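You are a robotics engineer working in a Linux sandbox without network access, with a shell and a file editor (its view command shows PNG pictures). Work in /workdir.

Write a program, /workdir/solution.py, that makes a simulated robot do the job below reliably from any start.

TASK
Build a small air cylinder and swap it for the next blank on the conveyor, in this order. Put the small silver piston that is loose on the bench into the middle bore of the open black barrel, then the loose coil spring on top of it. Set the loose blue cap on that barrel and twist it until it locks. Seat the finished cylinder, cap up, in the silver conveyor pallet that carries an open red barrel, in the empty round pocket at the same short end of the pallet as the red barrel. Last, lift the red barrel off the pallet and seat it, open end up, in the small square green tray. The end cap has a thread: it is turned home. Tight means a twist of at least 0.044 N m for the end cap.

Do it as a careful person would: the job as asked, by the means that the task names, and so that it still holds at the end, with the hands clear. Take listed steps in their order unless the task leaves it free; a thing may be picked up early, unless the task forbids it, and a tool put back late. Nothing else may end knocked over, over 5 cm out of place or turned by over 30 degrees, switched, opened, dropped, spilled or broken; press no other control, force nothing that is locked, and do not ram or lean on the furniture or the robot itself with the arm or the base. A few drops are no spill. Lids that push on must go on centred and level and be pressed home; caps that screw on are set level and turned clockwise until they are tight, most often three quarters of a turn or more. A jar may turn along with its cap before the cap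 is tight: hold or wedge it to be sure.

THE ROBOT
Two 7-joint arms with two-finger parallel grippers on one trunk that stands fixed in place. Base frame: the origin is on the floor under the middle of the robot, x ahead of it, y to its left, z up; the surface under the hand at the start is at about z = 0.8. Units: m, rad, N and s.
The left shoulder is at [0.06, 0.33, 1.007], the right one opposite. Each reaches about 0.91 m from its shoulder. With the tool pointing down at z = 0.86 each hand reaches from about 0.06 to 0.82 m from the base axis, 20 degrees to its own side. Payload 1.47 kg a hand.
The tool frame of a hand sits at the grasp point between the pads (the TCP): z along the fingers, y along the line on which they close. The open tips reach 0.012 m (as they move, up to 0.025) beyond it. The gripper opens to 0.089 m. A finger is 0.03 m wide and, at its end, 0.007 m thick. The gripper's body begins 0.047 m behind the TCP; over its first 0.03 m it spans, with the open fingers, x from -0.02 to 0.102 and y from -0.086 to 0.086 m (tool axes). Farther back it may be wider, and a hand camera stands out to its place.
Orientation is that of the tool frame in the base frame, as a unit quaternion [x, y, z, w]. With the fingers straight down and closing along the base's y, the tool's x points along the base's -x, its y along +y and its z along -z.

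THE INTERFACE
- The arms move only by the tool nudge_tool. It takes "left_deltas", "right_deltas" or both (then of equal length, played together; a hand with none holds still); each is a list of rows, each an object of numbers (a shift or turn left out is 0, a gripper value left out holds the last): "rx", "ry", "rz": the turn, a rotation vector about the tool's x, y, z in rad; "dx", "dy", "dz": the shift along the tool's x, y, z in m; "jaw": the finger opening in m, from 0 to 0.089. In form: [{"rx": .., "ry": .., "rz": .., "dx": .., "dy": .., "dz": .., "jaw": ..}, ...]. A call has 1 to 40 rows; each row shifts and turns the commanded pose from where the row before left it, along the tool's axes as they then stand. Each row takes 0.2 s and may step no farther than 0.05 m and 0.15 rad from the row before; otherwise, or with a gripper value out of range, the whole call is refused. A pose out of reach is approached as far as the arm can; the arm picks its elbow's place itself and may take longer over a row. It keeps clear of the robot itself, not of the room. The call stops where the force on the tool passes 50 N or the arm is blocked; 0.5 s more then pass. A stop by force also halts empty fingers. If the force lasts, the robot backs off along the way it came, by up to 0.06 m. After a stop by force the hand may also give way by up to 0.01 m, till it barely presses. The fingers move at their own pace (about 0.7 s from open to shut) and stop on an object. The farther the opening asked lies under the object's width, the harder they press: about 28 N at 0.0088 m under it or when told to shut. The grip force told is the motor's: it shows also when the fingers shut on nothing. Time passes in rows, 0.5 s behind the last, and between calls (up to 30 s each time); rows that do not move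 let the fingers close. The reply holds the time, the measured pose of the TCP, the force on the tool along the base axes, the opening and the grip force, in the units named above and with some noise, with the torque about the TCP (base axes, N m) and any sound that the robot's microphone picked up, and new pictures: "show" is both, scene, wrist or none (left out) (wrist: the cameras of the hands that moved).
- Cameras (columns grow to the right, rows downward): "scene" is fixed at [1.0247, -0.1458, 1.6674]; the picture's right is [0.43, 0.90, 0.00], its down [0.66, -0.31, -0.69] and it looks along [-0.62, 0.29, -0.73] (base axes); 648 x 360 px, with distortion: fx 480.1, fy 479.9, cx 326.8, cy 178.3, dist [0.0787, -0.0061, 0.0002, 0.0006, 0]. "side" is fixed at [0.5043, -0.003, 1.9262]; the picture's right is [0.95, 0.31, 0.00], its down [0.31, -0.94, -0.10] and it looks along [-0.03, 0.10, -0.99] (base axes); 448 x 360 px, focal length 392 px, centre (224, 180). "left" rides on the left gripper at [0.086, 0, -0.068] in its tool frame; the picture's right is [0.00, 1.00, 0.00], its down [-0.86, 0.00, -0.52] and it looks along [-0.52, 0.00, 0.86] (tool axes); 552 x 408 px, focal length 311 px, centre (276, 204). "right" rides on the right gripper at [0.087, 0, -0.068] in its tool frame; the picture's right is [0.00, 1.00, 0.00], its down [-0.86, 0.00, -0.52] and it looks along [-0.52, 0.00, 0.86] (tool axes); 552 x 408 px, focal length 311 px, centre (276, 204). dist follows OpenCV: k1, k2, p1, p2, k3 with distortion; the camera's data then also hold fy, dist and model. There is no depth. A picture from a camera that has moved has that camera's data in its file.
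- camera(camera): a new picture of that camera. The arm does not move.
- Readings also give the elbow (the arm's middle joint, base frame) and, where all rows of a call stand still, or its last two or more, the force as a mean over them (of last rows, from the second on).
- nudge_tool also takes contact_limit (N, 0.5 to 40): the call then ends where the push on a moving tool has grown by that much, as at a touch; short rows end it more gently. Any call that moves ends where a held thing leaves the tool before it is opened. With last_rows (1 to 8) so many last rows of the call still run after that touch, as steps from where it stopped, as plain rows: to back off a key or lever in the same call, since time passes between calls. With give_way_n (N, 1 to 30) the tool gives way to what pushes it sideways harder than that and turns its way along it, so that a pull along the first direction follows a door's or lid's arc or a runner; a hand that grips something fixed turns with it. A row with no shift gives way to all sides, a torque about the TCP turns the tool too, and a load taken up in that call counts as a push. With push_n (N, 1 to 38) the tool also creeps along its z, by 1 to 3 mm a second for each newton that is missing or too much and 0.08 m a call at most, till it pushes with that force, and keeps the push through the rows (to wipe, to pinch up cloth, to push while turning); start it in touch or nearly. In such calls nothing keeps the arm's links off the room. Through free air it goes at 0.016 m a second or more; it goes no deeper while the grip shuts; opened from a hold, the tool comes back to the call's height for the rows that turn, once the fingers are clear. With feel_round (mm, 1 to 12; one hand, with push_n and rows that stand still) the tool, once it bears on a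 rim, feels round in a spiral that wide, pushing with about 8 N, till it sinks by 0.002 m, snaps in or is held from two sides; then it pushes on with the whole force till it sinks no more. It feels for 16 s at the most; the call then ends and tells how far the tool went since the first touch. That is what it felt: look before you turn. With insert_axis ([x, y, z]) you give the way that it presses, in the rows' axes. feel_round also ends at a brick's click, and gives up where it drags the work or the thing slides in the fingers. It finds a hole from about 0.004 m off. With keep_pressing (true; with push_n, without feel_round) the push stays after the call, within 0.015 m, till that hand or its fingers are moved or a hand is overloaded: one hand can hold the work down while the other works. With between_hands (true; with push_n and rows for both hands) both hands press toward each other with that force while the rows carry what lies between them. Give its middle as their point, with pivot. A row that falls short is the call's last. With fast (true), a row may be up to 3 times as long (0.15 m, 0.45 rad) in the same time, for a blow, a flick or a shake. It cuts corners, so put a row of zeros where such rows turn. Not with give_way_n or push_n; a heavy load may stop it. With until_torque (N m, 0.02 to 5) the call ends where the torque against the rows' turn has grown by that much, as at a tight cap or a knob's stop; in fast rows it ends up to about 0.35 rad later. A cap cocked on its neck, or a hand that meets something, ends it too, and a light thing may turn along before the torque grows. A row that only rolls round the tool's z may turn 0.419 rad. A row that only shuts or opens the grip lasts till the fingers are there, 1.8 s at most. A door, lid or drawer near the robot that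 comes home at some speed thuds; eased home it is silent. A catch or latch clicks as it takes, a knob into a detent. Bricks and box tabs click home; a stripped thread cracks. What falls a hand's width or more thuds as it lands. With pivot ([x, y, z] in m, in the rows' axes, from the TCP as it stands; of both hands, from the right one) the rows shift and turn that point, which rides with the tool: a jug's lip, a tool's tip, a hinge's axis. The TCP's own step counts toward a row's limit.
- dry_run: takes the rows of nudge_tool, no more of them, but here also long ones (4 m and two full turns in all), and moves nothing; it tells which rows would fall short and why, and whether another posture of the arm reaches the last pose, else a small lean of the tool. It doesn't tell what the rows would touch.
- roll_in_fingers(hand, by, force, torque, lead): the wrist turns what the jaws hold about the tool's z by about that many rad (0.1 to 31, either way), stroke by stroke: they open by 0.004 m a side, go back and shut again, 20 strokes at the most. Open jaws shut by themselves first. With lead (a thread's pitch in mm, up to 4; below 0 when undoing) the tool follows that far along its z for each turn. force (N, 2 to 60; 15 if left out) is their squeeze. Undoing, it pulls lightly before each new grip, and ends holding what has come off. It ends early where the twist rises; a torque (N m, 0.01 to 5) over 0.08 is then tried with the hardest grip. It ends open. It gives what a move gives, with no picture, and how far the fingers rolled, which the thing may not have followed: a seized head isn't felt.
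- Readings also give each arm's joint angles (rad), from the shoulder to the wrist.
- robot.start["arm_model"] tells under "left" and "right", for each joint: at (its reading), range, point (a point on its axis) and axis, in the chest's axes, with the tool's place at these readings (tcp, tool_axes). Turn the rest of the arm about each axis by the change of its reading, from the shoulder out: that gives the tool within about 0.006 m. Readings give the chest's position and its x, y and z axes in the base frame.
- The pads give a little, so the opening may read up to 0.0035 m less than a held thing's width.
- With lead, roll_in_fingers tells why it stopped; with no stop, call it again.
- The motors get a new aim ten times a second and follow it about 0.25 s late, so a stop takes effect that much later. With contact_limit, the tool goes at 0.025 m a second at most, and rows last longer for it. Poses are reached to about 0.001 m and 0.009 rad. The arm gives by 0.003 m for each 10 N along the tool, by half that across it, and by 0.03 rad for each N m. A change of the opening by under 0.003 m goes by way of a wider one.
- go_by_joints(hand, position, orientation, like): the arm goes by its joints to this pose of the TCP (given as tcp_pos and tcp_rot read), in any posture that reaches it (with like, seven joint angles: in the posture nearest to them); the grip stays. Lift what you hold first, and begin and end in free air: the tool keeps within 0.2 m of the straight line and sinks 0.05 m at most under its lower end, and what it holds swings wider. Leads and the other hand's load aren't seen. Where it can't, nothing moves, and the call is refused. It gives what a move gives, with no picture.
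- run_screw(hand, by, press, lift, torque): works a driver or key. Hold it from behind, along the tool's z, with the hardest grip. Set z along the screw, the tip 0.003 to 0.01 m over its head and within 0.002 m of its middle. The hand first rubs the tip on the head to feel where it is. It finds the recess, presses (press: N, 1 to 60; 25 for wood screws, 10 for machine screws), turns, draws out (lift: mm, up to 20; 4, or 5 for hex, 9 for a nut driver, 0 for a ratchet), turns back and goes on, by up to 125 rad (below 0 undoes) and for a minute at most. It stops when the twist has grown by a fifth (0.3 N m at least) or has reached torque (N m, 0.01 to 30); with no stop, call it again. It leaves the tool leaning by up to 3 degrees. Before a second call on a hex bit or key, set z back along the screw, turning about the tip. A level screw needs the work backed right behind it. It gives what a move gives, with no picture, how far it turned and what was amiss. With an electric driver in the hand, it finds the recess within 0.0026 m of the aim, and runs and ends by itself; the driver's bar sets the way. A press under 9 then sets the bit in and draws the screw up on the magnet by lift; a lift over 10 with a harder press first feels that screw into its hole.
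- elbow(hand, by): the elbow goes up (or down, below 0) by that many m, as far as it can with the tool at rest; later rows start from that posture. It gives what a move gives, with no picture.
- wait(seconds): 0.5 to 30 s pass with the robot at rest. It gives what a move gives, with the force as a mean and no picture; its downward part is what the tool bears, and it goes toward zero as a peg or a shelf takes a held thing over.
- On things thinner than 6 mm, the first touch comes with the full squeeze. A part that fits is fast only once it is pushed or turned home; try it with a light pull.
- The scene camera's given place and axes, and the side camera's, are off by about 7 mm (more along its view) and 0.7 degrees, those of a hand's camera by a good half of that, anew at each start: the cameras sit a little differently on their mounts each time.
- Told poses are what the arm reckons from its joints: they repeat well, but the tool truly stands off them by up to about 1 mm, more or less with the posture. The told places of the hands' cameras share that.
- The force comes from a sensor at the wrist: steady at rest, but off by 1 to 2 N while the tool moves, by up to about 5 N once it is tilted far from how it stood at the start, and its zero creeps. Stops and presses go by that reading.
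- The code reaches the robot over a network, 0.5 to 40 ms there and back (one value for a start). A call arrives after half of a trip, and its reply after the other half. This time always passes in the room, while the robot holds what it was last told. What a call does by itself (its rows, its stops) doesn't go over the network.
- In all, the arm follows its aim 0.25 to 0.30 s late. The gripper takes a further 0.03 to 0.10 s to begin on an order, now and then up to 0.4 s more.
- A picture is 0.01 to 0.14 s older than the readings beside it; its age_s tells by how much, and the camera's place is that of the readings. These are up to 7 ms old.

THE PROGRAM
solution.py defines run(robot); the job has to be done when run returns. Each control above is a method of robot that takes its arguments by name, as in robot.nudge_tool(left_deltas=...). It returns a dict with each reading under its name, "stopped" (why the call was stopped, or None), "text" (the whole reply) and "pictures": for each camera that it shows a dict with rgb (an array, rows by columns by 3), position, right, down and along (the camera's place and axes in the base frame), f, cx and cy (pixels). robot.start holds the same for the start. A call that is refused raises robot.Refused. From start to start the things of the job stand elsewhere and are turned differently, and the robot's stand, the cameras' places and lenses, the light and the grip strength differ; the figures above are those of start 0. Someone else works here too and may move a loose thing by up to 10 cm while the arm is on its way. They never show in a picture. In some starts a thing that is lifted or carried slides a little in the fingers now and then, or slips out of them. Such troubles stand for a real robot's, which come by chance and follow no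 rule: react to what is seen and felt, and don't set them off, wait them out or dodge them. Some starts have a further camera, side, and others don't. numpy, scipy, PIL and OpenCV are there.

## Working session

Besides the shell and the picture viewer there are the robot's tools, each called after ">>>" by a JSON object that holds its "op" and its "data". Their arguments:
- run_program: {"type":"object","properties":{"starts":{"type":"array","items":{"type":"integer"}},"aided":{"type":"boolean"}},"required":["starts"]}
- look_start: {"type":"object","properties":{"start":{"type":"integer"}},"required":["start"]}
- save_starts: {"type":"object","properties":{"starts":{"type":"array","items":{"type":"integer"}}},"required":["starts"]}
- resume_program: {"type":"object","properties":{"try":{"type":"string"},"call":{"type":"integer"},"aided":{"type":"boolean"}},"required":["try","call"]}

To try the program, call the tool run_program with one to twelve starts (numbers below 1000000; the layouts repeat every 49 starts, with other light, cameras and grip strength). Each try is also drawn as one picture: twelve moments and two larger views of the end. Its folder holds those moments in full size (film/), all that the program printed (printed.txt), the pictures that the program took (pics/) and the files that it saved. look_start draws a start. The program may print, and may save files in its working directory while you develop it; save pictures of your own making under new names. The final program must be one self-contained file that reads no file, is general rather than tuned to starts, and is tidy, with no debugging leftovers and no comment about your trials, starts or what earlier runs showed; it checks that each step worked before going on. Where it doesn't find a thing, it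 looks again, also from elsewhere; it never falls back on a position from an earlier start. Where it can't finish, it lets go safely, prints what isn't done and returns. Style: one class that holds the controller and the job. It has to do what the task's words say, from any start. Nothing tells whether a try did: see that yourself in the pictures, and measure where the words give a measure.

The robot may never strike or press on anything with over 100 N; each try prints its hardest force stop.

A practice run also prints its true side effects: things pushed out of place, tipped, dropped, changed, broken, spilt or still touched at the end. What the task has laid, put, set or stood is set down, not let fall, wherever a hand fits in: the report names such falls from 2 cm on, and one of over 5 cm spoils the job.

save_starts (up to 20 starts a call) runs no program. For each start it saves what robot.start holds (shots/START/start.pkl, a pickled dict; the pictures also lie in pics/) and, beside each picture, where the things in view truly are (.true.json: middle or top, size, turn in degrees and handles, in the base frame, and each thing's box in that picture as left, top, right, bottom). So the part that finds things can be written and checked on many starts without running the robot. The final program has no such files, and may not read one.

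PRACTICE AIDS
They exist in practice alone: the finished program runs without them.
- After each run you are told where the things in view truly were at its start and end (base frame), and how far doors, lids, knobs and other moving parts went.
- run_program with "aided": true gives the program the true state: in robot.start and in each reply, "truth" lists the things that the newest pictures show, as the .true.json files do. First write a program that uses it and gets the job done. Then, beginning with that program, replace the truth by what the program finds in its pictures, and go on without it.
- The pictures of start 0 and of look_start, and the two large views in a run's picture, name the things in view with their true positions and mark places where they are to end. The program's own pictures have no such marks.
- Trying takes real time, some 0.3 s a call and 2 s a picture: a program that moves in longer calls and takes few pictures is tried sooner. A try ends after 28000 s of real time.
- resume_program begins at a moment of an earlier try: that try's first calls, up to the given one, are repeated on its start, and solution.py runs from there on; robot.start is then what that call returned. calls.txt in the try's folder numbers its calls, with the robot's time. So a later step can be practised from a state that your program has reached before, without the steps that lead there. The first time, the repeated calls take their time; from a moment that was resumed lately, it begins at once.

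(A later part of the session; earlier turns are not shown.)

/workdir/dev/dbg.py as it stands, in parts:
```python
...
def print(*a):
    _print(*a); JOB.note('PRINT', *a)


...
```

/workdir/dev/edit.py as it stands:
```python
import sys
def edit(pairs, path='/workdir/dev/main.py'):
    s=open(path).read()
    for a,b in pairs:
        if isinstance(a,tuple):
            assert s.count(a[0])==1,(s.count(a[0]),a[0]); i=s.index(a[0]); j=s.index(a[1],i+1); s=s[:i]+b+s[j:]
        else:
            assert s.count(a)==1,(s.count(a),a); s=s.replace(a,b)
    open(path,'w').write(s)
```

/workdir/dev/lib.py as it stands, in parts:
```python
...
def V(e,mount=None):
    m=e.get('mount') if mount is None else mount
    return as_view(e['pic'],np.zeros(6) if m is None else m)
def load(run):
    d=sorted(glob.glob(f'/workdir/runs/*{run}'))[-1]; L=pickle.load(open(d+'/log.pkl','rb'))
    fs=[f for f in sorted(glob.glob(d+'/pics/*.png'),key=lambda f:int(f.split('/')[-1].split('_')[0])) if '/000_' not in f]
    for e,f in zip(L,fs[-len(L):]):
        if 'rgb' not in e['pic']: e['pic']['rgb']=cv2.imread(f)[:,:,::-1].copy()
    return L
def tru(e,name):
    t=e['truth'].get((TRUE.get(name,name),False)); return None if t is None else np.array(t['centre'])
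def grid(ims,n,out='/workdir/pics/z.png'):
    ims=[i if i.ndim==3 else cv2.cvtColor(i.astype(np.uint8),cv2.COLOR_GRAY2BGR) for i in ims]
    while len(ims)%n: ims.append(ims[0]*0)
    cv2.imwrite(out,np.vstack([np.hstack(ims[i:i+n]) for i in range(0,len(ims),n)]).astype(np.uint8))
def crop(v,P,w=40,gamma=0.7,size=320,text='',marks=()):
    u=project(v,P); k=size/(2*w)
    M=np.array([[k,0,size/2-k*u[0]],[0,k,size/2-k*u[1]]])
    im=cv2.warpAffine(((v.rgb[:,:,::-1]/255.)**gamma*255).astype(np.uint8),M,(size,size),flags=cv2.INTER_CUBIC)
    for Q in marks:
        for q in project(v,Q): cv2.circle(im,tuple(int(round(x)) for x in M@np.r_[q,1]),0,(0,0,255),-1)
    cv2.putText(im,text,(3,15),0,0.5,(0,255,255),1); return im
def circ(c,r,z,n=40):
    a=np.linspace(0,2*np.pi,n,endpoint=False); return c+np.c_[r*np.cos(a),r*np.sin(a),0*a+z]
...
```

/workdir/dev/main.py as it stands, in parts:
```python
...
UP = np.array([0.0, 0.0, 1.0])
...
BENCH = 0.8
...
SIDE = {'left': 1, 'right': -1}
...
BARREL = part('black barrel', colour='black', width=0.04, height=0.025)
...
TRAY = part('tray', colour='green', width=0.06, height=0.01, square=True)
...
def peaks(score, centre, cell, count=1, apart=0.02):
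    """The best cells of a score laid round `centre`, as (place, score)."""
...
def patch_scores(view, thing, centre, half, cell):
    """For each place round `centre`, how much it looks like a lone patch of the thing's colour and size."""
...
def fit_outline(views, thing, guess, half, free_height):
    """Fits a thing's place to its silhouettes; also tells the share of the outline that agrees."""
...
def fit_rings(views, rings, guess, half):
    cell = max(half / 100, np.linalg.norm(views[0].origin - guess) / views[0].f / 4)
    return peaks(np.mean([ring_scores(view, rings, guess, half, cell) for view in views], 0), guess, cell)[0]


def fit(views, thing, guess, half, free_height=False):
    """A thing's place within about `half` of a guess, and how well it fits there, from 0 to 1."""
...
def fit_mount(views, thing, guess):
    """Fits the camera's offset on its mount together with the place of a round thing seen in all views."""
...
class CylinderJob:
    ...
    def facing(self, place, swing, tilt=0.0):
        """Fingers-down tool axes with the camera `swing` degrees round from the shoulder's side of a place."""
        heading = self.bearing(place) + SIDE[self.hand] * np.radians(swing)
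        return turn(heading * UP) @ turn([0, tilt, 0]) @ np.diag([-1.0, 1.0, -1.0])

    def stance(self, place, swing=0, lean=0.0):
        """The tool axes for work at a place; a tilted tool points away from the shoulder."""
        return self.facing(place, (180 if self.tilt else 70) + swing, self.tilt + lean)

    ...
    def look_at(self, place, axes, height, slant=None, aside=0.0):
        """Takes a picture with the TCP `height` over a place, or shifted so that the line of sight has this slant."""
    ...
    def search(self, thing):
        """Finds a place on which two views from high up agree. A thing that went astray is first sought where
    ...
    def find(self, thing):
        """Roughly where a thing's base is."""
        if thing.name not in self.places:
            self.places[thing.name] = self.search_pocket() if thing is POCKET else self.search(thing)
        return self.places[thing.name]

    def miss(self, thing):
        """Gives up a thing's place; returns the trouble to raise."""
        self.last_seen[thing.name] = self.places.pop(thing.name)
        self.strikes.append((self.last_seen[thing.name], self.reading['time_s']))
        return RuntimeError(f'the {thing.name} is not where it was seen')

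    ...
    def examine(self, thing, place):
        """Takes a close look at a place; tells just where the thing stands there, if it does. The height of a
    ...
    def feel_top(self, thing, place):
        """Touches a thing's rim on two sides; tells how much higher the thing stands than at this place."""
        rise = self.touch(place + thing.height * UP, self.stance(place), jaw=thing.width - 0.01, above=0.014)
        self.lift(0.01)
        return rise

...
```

```bash
cd /workdir; python dev/brief.py 036 5 | cut -c1-330; grep -v "centred" runs/036_start53/say.txt | cut -c1-170 | head -70; cat dev/lib.py
```

```text
036_start51 64 pics mount:0.93,0.94 top:0.22,-0.4,-0.4,3.70,0.40,0.60,0.62,1.49,2.97,1.38,-0.0 way:0.10,0.09,0.11,0.08 piston:17.3 bore:1.28,0.99 spring:18.8 cap:24.6,24.8,21.5 twist:48.0,1.10 cylinder:172.6,169.2,172.6,172.4,172.3,172.4,165.4 red:4.5 LOW []
036_start52 51 pics mount:0.95 top:0.22,-0.5,-0.3,0.30,0.20,0.50,1.11,0.62,-0.4 way:0.10,0.08 piston:17.1 bore:1.26,1.04 spring:22.9,22.9,22.9,24.5,22.7,23.0,24.5,22.9,24.5,24.4,17.4 cap:24.2 twist:46.4,1.96 cylinder:165.3 red:3.8 LOW []
036_start53 121 pics mount:0.85 top:0.12,-0.0,-0.0 way:0.34,0.36 piston:19.0 LOW []
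      80.4 PRINT Trouble: the black barrel is not where it was seen.
      92.2 PRINT Trouble: the black barrel is not where it was seen.
      167.0 PRINT Trouble: the black barrel is nowhere to be seen.
      246.7 PRINT Trouble: the black barrel is not where it was seen.
      ***** FAILED
036_start54 59 pics mount:0.90,0.95 top:0.22,-0.2,-0.0,3.80,0.80,0.70,0.22,0.74,1.75,0.93,0.47 way:0.06,0.28,0.06,0.06 piston:17.9 bore:1.27,0.79 spring:18.2 cap:25.0,25.2,25.1,25.0,24.8,24.9,22.0 twist:46.6,3.08 cylinder:171.8,165.3 red:4.4 LOW []
036_start55 57 pics mount:0.95 top:0.72,-0.4,-0.1,3.40,0.50,0.50,-0.0,1.27,-0.0,-0.6 way:0.05,0.44,0.33,0.06 piston:22.4,22.6,22.6,22.4,17.0 bore:1.26,1.00 spring:18.1 cap:24.5,24.6,24.8,24.7,24.5,21.6 twist:48.1,1.20 cylinder:165.0 red:4.2 LOW []
      65.6 PRINT Trouble: the piston is not where it was seen.
036_start56 52 pics mount:0.88,0.98 top:0.32,0.08,-0.2,3.60,0.60,0.60,-0.2,1.57,2.20,1.71,1.07 way:0.05,0.38,0.03 piston:22.9,17.9 bore:1.28,0.92 spring:18.3 cap:24.9,24.8,21.4 twist:46.6,2.51 cylinder:165.2 red:4.4 LOW ['piston 0.28']
      405.0    SLIDE [-0.6  1.4 -6.9] true-believed [0.4 0.1 1.2] tilt 4
      415.6       NOW wide-bore barrel [0.591, -0.071, 0.818] tilt 5 was [0.59, -0.069, 0.838]
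036_start57 85 pics mount:0.92,0.93 top:0.12,-0.4,-0.3,-0.2,3.50,0.60,0.30,-0.9,1.26,2.50,1.51,-0.1 way:0.06,0.83,0.06,0.06,0.78 piston:18.4 bore:1.28,-0.0,0.82 spring:18.2 cap:24.1,24.4,24.5,21.5 twist:47.4,1.34 cylinder:169.1,171.1,165.1 red:4.9 LOW []
      160.7 PRINT Trouble: the spring slipped out of the fingers.
      161.7 STOP call 120 right [0.3998, -0.0991, 0.8514] F [0.2, 0.3, -0.1] jaw 0.0036 0.1 stopped in row 1 (right hand): the held thing left the tool; the commanded pose is now the measured one
      219.4 PRINT Trouble: the fingers missed the spring.
      244.9 PRINT Trouble: the spring is not where it was seen.
036_start58 59 pics mount:0.94,0.96 top:0.02,0.08,0.08,0.60,0.70,0.12,0.54,1.65,0.66,-0.8 way:0.54,0.45,0.10 piston:22.5,18.4 bore:1.26,0.92 spring:17.5 cap:23.8 twist:47.4,0.98 cylinder:165.3 red:3.9 LOW []
036_start59 59 pics mount:0.92,0.94 top:1.12,-0.4,-0.7,2.50,-0.6,-0.7,0.32,1.02,2.24,0.84,0.03 way:0.58,0.43,0.55,0.08 piston:17.6 bore:1.24,0.82 spring:18.8 cap:24.6,23.6,23.3,20.2 twist:47.3,1.24 cylinder:165.2 red:4.2 LOW []
036_start61 54 pics mount:0.97,0.93 top:0.52,-0.3,0.32,-0.5,3.50,0.40,0.40,0.53,1.12,0.63,-1.3 way:0.06,0.35,0.07 piston:17.5 bore:1.27,0.96 spring:18.1 cap:24.8,24.4,21.2 twist:47.0,1.17 cylinder:172.3,166.5 red:5.8 LOW []
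      444.6       NOW wide-bore barrel [0.584, 0.039, 0.818] tilt 4 was [0.583, 0.039, 0.844]
036_start62 65 pics mount:0.92,0.96 top:-inf,0.91,0.81,1.73,1.43,1.92,0.09,1.43,0.56,-0.4 way:0.04,0.04,0.05 piston:19.0 bore:1.27,0.85 spring:23.2,23.0,23.2,23.2,18.8 cap:23.7 twist:47.7,1.36 cylinder:172.6,172.3,171.8,172.5,173.0,172.2,172.8,172.4,172.6,172.4,165.6 red:4.3 LOW []
      35.0 PRINT Trouble: the black barrel is not where it was seen.
036_start63 55 pics mount:0.92,0.95 top:-inf,-0.6,-0.2,3.73,0.53,0.33,0.22,0.71,1.85,0.95,-1.4 way:0.51,0.58,0.04 piston:23.0,17.9 bore:1.30,0.82 spring:17.9 cap:24.9,21.3 twist:47.1,1.42 cylinder:165.5 red:4.1 LOW []
      35.6 PRINT Trouble: the black barrel is not where it was seen.
   0.0 STEP call 0 None
   0.0    overview of [ 0.5003 -0.1818  0.8   ] 60
   7.4 look 0 overview<search<use_hand_for call 3
   7.4    found black barrel [ 0.5001 -0.1829  0.8   ] off [ 2.1 -0.9] tilt 0
   7.4    overview of [ 0.32  -0.313  0.8  ] 60
  11.7 look 1 overview<search<use_hand_for call 5
  11.7    found piston [ 0.3202 -0.3098  0.8   ] off [  61.2 -108.8] tilt 0
  15.6 look 2 calibrate<use_hand_for<load call 8
  17.1 look 3 calibrate<use_hand_for<load call 10
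  19.7 look 4 calibrate<use_hand_for<load call 12
  22.3 look 5 calibrate<use_hand_for<load call 14
  23.9 look 6 calibrate<use_hand_for<load call 16
  23.9 mount [-1.3 -2.3  3.3 -2.7  2.6 -5.7] [ 0.4981 -0.1823  0.8   ] 0.8595
  32.8    top 0.1283
  35.6 look 7 examine<locate<bring call 23
  35.6    located black barrel [ 0.4975 -0.1819  0.8   ] [('black barrel', 0.74)] off [-0.5  0.1] tilt 0
  39.4 look 8 way_is_free<bring<load call 27
  39.4    way True 0.3417
  42.5 look 9 identify<locate<pick call 31
  47.3 look 10 identify<locate<pick call 35
  50.9 look 11 identify<locate<pick call 39
  53.8 look 12 identify<locate<pick call 41
  55.2 look 13 identify<locate<pick call 43
  55.2    located piston None [('relief', 0.0), ('piston', 0.23), ('spring', 0.4)]
  55.2 PRINT Trouble: that is the spring, not the piston.
  56.2    overview of [ 0.2602 -0.2008  0.8   ] 150
  69.7 look 14 overview<search<use_hand_for call 49
  69.7    found piston [ 0.2603 -0.2006  0.8   ] off [1.3 0.4] tilt 0
  80.4 look 15 examine<locate<bring call 53
  80.4    located black barrel None [('black barrel', 0.36)]
  80.4 PRINT Trouble: the black barrel is not where it was seen.
  81.3    overview of [ 0.4975 -0.1819  0.8   ] 60
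  84.3 look 16 overview<search<use_hand_for call 57
  84.3    overview of [ 0.4988 -0.1826  0.8   ] 150
  87.8 look 17 overview<search<use_hand_for call 59
  87.8    found black barrel [ 0.4981 -0.1829  0.8   ] off [ 0.1 -0.9] tilt 0
  92.2 look 18 examine<locate<bring call 62
  92.2    located black barrel None [('black barrel', 0.33)]
  92.2 PRINT Trouble: the black barrel is not where it was seen.
  93.1    overview of [ 0.4981 -0.1829  0.8   ] 60
  96.0 look 19 overview<search<use_hand_for call 66
  96.0    overview of [ 0.4981 -0.1829  0.8   ] 150
 100.5 look 20 overview<search<use_hand_for call 69
 100.5    overview of [0.35 0.   0.8 ] 60
 104.6 look 21 overview<search<use_hand_for call 71
 104.6    overview of [0.55 0.   0.8 ] 60
 106.7 look 22 overview<search<use_hand_for call 73
 106.7    overview of [0.35 0.25 0.8 ] 60
 115.1 look 23 overview<search<use_hand_for call 76
 115.1    overview of [0.55 0.25 0.8 ] 60
 118.3 look 24 overview<search<use_hand_for call 79
 118.3    overview of [ 0.35 -0.3   0.8 ] 60
 127.0 look 25 overview<search<use_hand_for call 83
 127.0    overview of [ 0.55 -0.3   0.8 ] 60
 129.1 look 26 overview<search<use_hand_for call 85
 129.1    overview of [0.35 0.5  0.8 ] 60
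 136.6 look 27 overview<search<use_hand_for call 89
 136.6    overview of [0.55 0.5  0.8 ] 60
 139.8 look 28 overview<search<use_hand_for call 92
 139.8    overview of [0.35 0.   0.8 ] 150
 144.4 look 29 overview<search<use_hand_for call 95
 144.4    overview of [0.55 0.   0.8 ] 150
 146.6 look 30 overview<search<use_hand_for call 97
 146.6    overview of [0.35 0.25 0.8 ] 150
 149.0 look 31 overview<search<use_hand_for call 99
 149.0    overview of [0.55 0.25 0.8 ] 150
 151.1 look 32 overview<search<use_hand_for call 101
 151.1    overview of [ 0.35 -0.3   0.8 ] 150
 158.1 look 33 overview<search<use_hand_for call 105
 158.1    overview of [ 0.55 -0.3   0.8 ] 150
import pickle,sys,glob,json,warnings,time
exec(open('/workdir/dev/main.py').read())
np.set_printoptions(precision=2,suppress=True,linewidth=200)
TRUE = {'piston': 'small piston', 'spring': 'coil spring', 'cap': 'end cap', 'black barrel': 'narrow-bore barrel',
        'cylinder': 'narrow-bore barrel', 'red barrel': 'wide-bore barrel', 'tray': 'green sample tray', 'pocket': 'pallet 07 front left pocket'}
def V(e,mount=None):
    m=e.get('mount') if mount is None else mount
    return as_view(e['pic'],np.zeros(6) if m is None else m)
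def load(run):
    d=sorted(glob.glob(f'/workdir/runs/*{run}'))[-1]; L=pickle.load(open(d+'/log.pkl','rb'))
    fs=[f for f in sorted(glob.glob(d+'/pics/*.png'),key=lambda f:int(f.split('/')[-1].split('_')[0])) if '/000_' not in f]
    for e,f in zip(L,fs[-len(L):]):
        if 'rgb' not in e['pic']: e['pic']['rgb']=cv2.imread(f)[:,:,::-1].copy()
    return L
def tru(e,name):
    t=e['truth'].get((TRUE.get(name,name),False)); return None if t is None else np.array(t['centre'])
def grid(ims,n,out='/workdir/pics/z.png'):
    ims=[i if i.ndim==3 else cv2.cvtColor(i.astype(np.uint8),cv2.COLOR_GRAY2BGR) for i in ims]
    while len(ims)%n: ims.append(ims[0]*0)
    cv2.imwrite(out,np.vstack([np.hstack(ims[i:i+n]) for i in range(0,len(ims),n)]).astype(np.uint8))
def crop(v,P,w=40,gamma=0.7,size=320,text='',marks=()):
    u=project(v,P); k=size/(2*w)
    M=np.array([[k,0,size/2-k*u[0]],[0,k,size/2-k*u[1]]])
    im=cv2.warpAffine(((v.rgb[:,:,::-1]/255.)**gamma*255).astype(np.uint8),M,(size,size),flags=cv2.INTER_CUBIC)
    for Q in marks:
        for q in project(v,Q): cv2.circle(im,tuple(int(round(x)) for x in M@np.r_[q,1]),0,(0,0,255),-1)
    cv2.putText(im,text,(3,15),0,0.5,(0,255,255),1); return im
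def circ(c,r,z,n=40):
    a=np.linspace(0,2*np.pi,n,endpoint=False); return c+np.c_[r*np.cos(a),r*np.sin(a),0*a+z]
def start_views(s):
    d=pickle.load(open(f'/workdir/shots/{s}/start.pkl','rb'))
    T={}
    for f in glob.glob(f'/workdir/shots/{s}/pics/*.true.json'):
        for t in json.load(open(f))['things']: T[t['name']]=t
    return [V({'pic':d['pictures'][c]}) for c in SIDE],{k:np.array(t.get('centre') or t['top']) for k,t in T.items()}
```

```bash
cd /workdir/dev; grep -E "located black|PECK|PRINT" ../runs/036_start53/say.txt | cut -c1-140; cat > t.py <<'EOF'
exec(open('lib.py').read())
L=load('036_start53')
ims=[]
for i in (7,15,18):
    v=V(L[i]); P=np.array([0.498,-0.182,0.8])
    ims.append(cv2.resize(v.rgb[:,:,::-1].astype(np.uint8),(520,384)))
for i in (7,15,18):
    v=V(L[i]); P=np.array([0.498,-0.182,0.8])
    ims.append(cv2.resize(crop(v,P+0.012*UP,70,0.7,520,marks=[circ(P,0.02,0),circ(P,0.02,0.025)]),(520,520))[68:-68])
    print(fit([v],BARREL,P,0.012),fit([v],BARREL,P,0.003))
grid(ims,3)
EOF
python t.py
```

```text
  35.6    located black barrel [ 0.4975 -0.1819  0.8   ] [('black barrel', 0.74)] off [-0.5  0.1] tilt 0
  55.2 PRINT Trouble: that is the spring, not the piston.
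  80.4    located black barrel None [('black barrel', 0.36)]
  80.4 PRINT Trouble: the black barrel is not where it was seen.
  92.2    located black barrel None [('black barrel', 0.33)]
  92.2 PRINT Trouble: the black barrel is not where it was seen.
 167.0 PRINT Trouble: the black barrel is nowhere to be seen.
 184.2    located black barrel [ 0.4978 -0.182   0.8   ] [('black barrel', 0.75)] off [-0.2  0. ] tilt 0
 229.2    PECK piston True z 19.0 drift [0.4 0.1] F [0.1, -0.3, 0.7] call 155
 236.6    located black barrel [ 0.4977 -0.182   0.8   ] [('black barrel', 0.79)] off [-0.3 -0. ] tilt 0
 246.7    located black barrel None [('black barrel', 0.35)]
 246.7 PRINT Trouble: the black barrel is not where it was seen.
 258.4    located black barrel None [('black barrel', 0.35)]
 258.4 PRINT Trouble: the black barrel is not where it was seen.
 329.4 PRINT Trouble: the black barrel is nowhere to be seen.
 344.0    located black barrel None [('black barrel', 0.32)]
 344.0 PRINT Trouble: the black barrel is not where it was seen.
 355.8    located black barrel [ 0.4977 -0.1819  0.8   ] [('black barrel', 0.73)] off [-0.3  0.1] tilt 0
 366.1    located black barrel None [('black barrel', 0.29)]
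 366.1 PRINT Trouble: the black barrel is not where it was seen.
 439.9 PRINT Trouble: the black barrel is nowhere to be seen.
 454.5    located black barrel None [('black barrel', 0.31)]
 454.5 PRINT Trouble: the black barrel is not where it was seen.
 467.5    located black barrel None [('black barrel', 0.31)]
 467.5 PRINT Trouble: the black barrel is not where it was seen.
 538.5 PRINT Trouble: the black barrel is nowhere to be seen.
 554.1    located black barrel None [('black barrel', 0.32)]
 554.1 PRINT Trouble: the black barrel is not where it was seen.
 559.5 PRINT Not done: putting the piston into the barrel; putting the spring on the piston; setting the cap on the barrel; tightening the c
(array([ 0.5 , -0.18,  0.8 ]), 0.7380952380952381) (array([ 0.5 , -0.18,  0.8 ]), 0.7261904761904762)
(array([ 0.5 , -0.18,  0.8 ]), 0.3333333333333333) (array([ 0.5 , -0.18,  0.8 ]), 0.7261904761904762)
(array([ 0.5 , -0.18,  0.8 ]), 0.34523809523809523) (array([ 0.5 , -0.18,  0.8 ]), 0.7261904761904762)
```

View /workdir/pics/z.png

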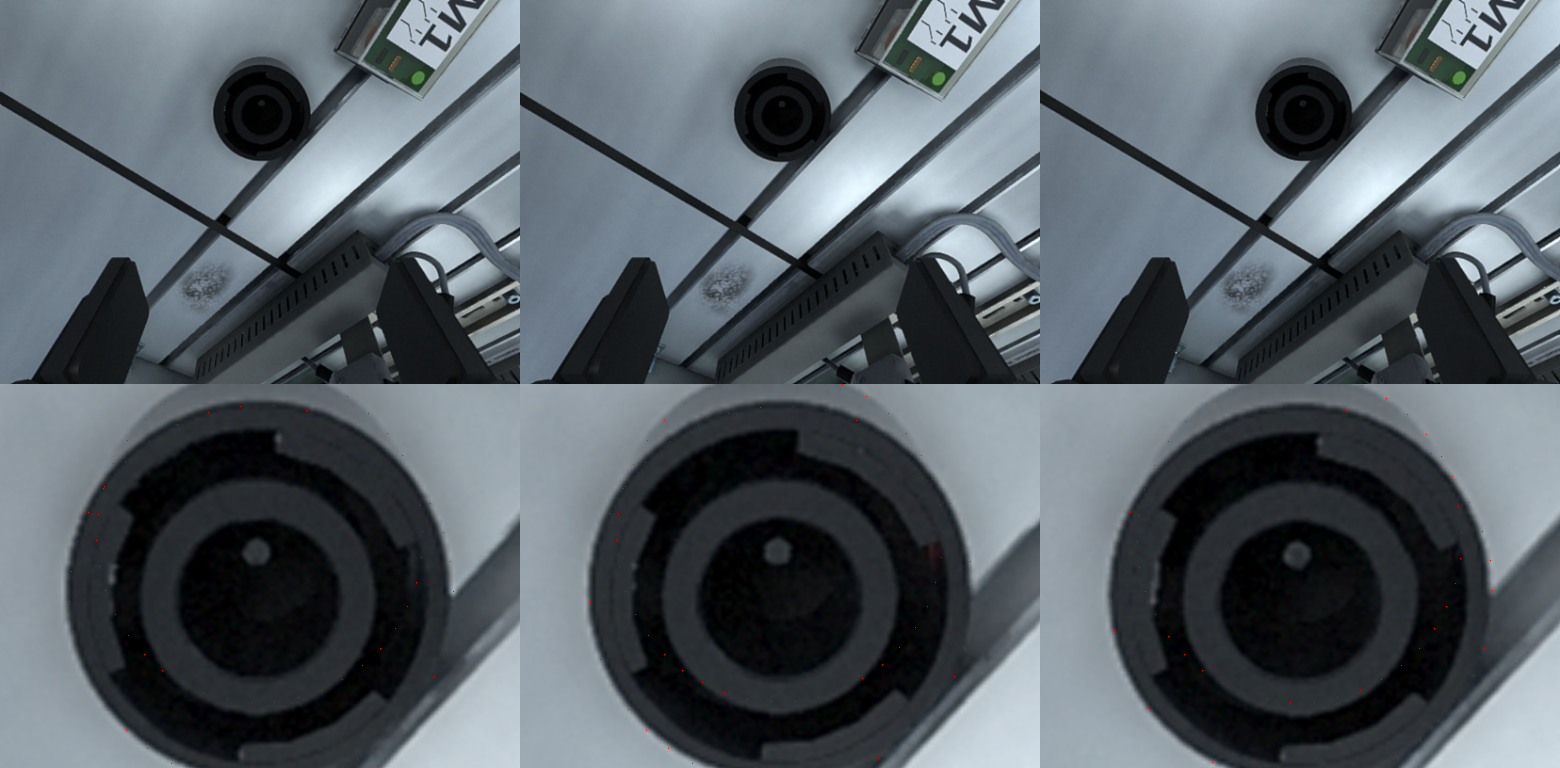

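```bash
cd /workdir/dev; cat > /tmp/e.py <<'EOF'
from edit import edit
edit([
("""    starts = [guess]
    if half > 0.005:
        starts.append(peaks(sum(patch_scores(view, thing, guess, half, 0.001) for view in views), guess, 0.001)[0][0])
        starts.append(fit_rings(views, [(thing.width / 2, thing.height)], guess, half)[0])
    return max((fit_outline(views, thing, start, half, free_height) for start in starts), key=lambda item: item[1])
""", """    starts = [(guess, half)]
    if half > 0.005:
        patch = peaks(sum(patch_scores(view, thing, guess, half, 0.001) for view in views), guess, 0.001)[0][0]
        rim = fit_rings(views, [(thing.width / 2, thing.height)], guess, half)[0]
        starts += [(patch, half), (rim, half), (rim, 0.0)]
    return max((fit_outline(views, thing, *start, free_height) for start in starts), key=lambda item: item[1])
"""),
("""        \"\"\"Takes a close look at a place; tells just where the thing stands there, if it does. The height of a
        thing that stands above the bench is felt.\"\"\"
        raised = bool(thing.colour and place[2] > BENCH + 0.002)
        views = [self.look_at(place, self.stance(place), 0.1 if thing is TRAY else 0.08, 0.25)]
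        found, score = fit(views, thing, place, 0.012, raised)
        if score < 0.52:
            return None
""", """        \"\"\"Takes a close look at a place, and if need be a second one; tells just where the thing stands there,
        if it does. The height of a thing that stands above the bench is felt.\"\"\"
        raised = bool(thing.colour and place[2] > BENCH + 0.002)
        for swing, slant in ((0, 0.25), (25 if self.tilt else 60, 0.45)):
            views = [self.look_at(place, self.stance(place, swing), 0.1 if thing is TRAY else 0.08, slant)]
            found, score = fit(views, thing, place, 0.012, raised)
            if score > 0.52:
                break
        else:
            return None
"""),
])
EOF
cp main.py /tmp/old_main.py; PYTHONPATH=. python /tmp/e.py
cat > t.py <<'EOF'
exec(open('lib.py').read())
old={}; exec(open('/tmp/old_main.py').read(),old)
import re,os
from multiprocessing import Pool
TH={'black barrel':'BARREL','cap':'CAP','cylinder':'CYLINDER','red barrel':'BLANK','tray':'TRAY'}
def one(d):
    run=d.split('/')[-1]; L=load(run); T=open(d+'/say.txt').read().split('\n'); out=[]; last=None
    for l in T:
        m=re.search(r'look (\d+) examine',l)
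        if m: last=int(m.group(1))
        m=re.search(r'located ([a-z ]+?) (None|\[)',l)
        if m and last is not None and m.group(1) in TH:
            e=L[last]; name=m.group(1); t=tru(e,name); last=None
            if t is None: continue
            th=globals()[TH[name]]; v=V(e)
            if name=='tray': P=np.r_[t[:2],0.8]
            else: P=np.r_[t[:2], t[2]-(0.004 if name=='cap' else 0.012)]
            raised=P[2]>0.802
            if not raised: P[2]=0.8
            g=P+np.r_[np.random.RandomState(len(out)).uniform(-.002,.002,2),0]
            a=old['fit']([v],old[TH[name]],g,0.012,raised); b=fit([v],th,g,0.012,raised)
            out.append((run,name,a[1],b[1],np.linalg.norm(a[0]-P)*1e3,np.linalg.norm(b[0]-P)*1e3))
    return out
R=sum(Pool(4).map(one,sorted(glob.glob('/workdir/runs/03[56]_*'))),[])
for n in TH:
    r=np.array([x[2:] for x in R if x[1]==n]); print(n,len(r),'score p5',np.percentile(r[:,:2],5,axis=0),'min',r[:,:2].min(0),'err mean',r[:,2:].mean(0),'p95',np.percentile(r[:,2:],95,axis=0))
for x in R:
    if abs(x[2]-x[3])>0.1 or abs(x[4]-x[5])>0.5 or x[3]<0.7: print(x[:2],np.round(x[2:],2))
EOF
nproc; time python t.py
```

```text
2
black barrel 187 score p5 [0.74 0.75] min [0.32 0.38] err mean [0.87 0.79] p95 [1.69 1.58]
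cap 22 score p5 [1. 1.] min [1. 1.] err mean [0.79 0.79] p95 [1.48 1.48]
cylinder 87 score p5 [0.99 0.99] min [0.97 0.97] err mean [1.34 1.34] p95 [2.61 2.61]
red barrel 63 score p5 [0.83 0.83] min [0.81 0.82] err mean [1.58 1.58] p95 [2.58 2.58]
tray 21 score p5 [0.99 0.99] min [0.97 0.97] err mean [1.26 1.26] p95 [2.45 2.45]
('036_start53', 'black barrel') [0.35 0.73 2.88 0.47]
('036_start53', 'black barrel') [0.32 0.73 3.09 0.28]
('036_start53', 'black barrel') [0.36 0.81 3.19 0.16]
('036_start53', 'black barrel') [0.35 0.73 3.09 0.27]
('036_start53', 'black barrel') [0.32 0.75 3.26 0.09]
('036_start62', 'black barrel') [0.56 0.56 1.03 1.03]
('036_start63', 'black barrel') [0.38 0.38 0.67 0.67]
real	0m59.135s
user	1m47.183s
sys	0m8.248s
```

```bash
cd /workdir/dev; cat > /tmp/e.py <<'EOF'
from edit import edit
edit([
("self.mount, self.sag, self.view, self.overviews = {}, dict.fromkeys(SIDE, 0.0), None, []", "self.mount, self.sag, self.view, self.overviews = {}, {}, None, []"),
("(corner + self.sag[self.hand]) * UP", "(corner + self.sag.get(self.hand, 0.0)) * UP"),
(("    def calibrate(self, thing):", "    def examine(self"), '''    def fresh_swing(self):
        """A further swing for the looks of this attempt, so that no attempt sees just what the last one saw."""
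        return 15 * (self.attempt % 3)

    def calibrate(self, thing):
        """Finds how this hand's camera sits on its mount, from views all round a thing on the bench, and feels
        on that thing how far the hand hangs under its readings."""
        if self.hand not in self.mount:
            place = self.find(thing)
            poses = [(50, 0.175, None, -0.04), (50, 0.09, None, 0.0), (110, 0.10, 0.25, 0.0),
                     (170, 0.09, None, 0.0), (170, 0.175, 0.25, 0.04)]
            views = [self.look_at(place, self.facing(place, swing + self.fresh_swing()), *pose)
                     for swing, *pose in poses]
            mount, place, share = fit_mount(views, thing, place)
            if share < 0.72:
                raise self.miss(thing)
            self.mount[self.hand], self.places[thing.name] = mount, place
        if self.hand not in self.sag:
            rise = self.feel_top(thing, self.find(thing))
            if rise == -np.inf:
                raise self.miss(thing)
            self.sag[self.hand] = rise if abs(rise) < 0.003 else 0.0

'''),
("""        views = [self.look_at(place, self.stance(place, swing), 0.08, slant)
                 for swing, slant in ((80, None), (0, None), (0, 0.25))]
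""", """        views = [self.look_at(place, self.stance(place, swing + self.fresh_swing()), 0.08, slant)
                 for swing, slant in ((80, None), (0, None), (0, 0.25))]
"""),
])
EOF
PYTHONPATH=. python /tmp/e.py; awk 'length>120' main.py; cat main.py dbg.py > ../solution.py; python -c "import ast;ast.parse(open('/workdir/solution.py').read())"; grep -v "centred\| look " ../runs/036_start57/say.txt | awk '$1>140 && $1<300' | cut -c1-170
```

```text
 152.3    located spring [ 0.3687 -0.0754  0.8   ] [('relief', 0.002), ('spring', 0.44)] off [-0.3 -0.4] tilt 0
 159.8 PICKED spring call 118 right [0.3683, -0.0757, 0.8422] F [0.0, 0.2, -0.2] jaw 0.0152 28.3 
 160.7 PRINT Trouble: the spring slipped out of the fingers.
 161.7 STOP call 120 right [0.3998, -0.0991, 0.8514] F [0.2, 0.3, -0.1] jaw 0.0036 0.1 stopped in row 1 (right hand): the held thing left the tool; the commanded pose is 
 164.2       NOW coil spring [0.388, -0.09, 0.808] tilt 0 was [0.369, -0.075, 0.808]
 164.2    located black barrel [ 0.454  -0.1371  0.8   ] [('black barrel', 0.93)] off [ 0.  -0.1] tilt 0
 172.2    top -0.3145
 174.2    located black barrel [ 0.454  -0.1372  0.8   ] [('black barrel', 0.93)] off [-0.  -0.2] tilt 0
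 174.2    in bore False -0.0052
 174.2    overview of [ 0.4   -0.099  0.8  ] 60
 177.4    overview of [ 0.3903 -0.0924  0.8   ] 150
 181.5    found spring [ 0.3905 -0.0916  0.8   ] off [ 2.5 -1.6] tilt 0
 186.5    located black barrel [ 0.4538 -0.1372  0.8   ] [('black barrel', 0.93)] off [-0.2 -0.2] tilt 0
 191.9    way True 0.0628
 209.5    located spring [ 0.3882 -0.0901  0.8   ] [('relief', 0.003), ('spring', 0.4)] off [ 0.2 -0.1] tilt 0
 219.4 PRINT Trouble: the fingers missed the spring.
 221.7       NOW coil spring [0.443, -0.094, 0.808] tilt 0 was [0.388, -0.09, 0.808]
 221.7    located black barrel [ 0.454  -0.1372  0.8   ] [('black barrel', 0.96)] off [-0.  -0.2] tilt 0
 227.1    way False 0.7872
 244.9    located spring None [('relief', 0.006), ('spring', 0.01), ('lying', 0.06)]
 244.9 PRINT Trouble: the spring is not where it was seen.
 246.5    overview of [ 0.3882 -0.0901  0.8   ] 60
 249.4    overview of [ 0.4411 -0.0941  0.8   ] 150
 253.5    found spring [ 0.4487 -0.0935  0.8   ] off [5.7 0.5] tilt 0
 258.5    located black barrel [ 0.4537 -0.137   0.8   ] [('black barrel', 0.95)] off [-0.3 -0. ] tilt 0
 274.9    located spring [ 0.4427 -0.0948  0.8   ] [('relief', 0.003), ('spring', 0.47)] off [-0.3 -0.8] tilt 0
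 274.9    roomiest 30 [0.18, 0.35, 0.3, 0.11, 0.04, 0.04]
 282.7 PICKED spring call 213 right [0.4425, -0.0946, 0.8421] F [0.4, 0.5, 0.5] jaw 0.0152 26.2 
 292.0    PECK spring True z 18.2 drift [0.  0.1] F [0.2, -0.1, 0.9] call 220
 296.4       NOW coil spring [0.454, -0.137, 0.815] tilt 0 was [0.443, -0.094, 0.808]
 296.4    located black barrel [ 0.4537 -0.137   0.8   ] [('black barrel', 0.95)] off [-0.3  0. ] tilt 0
```

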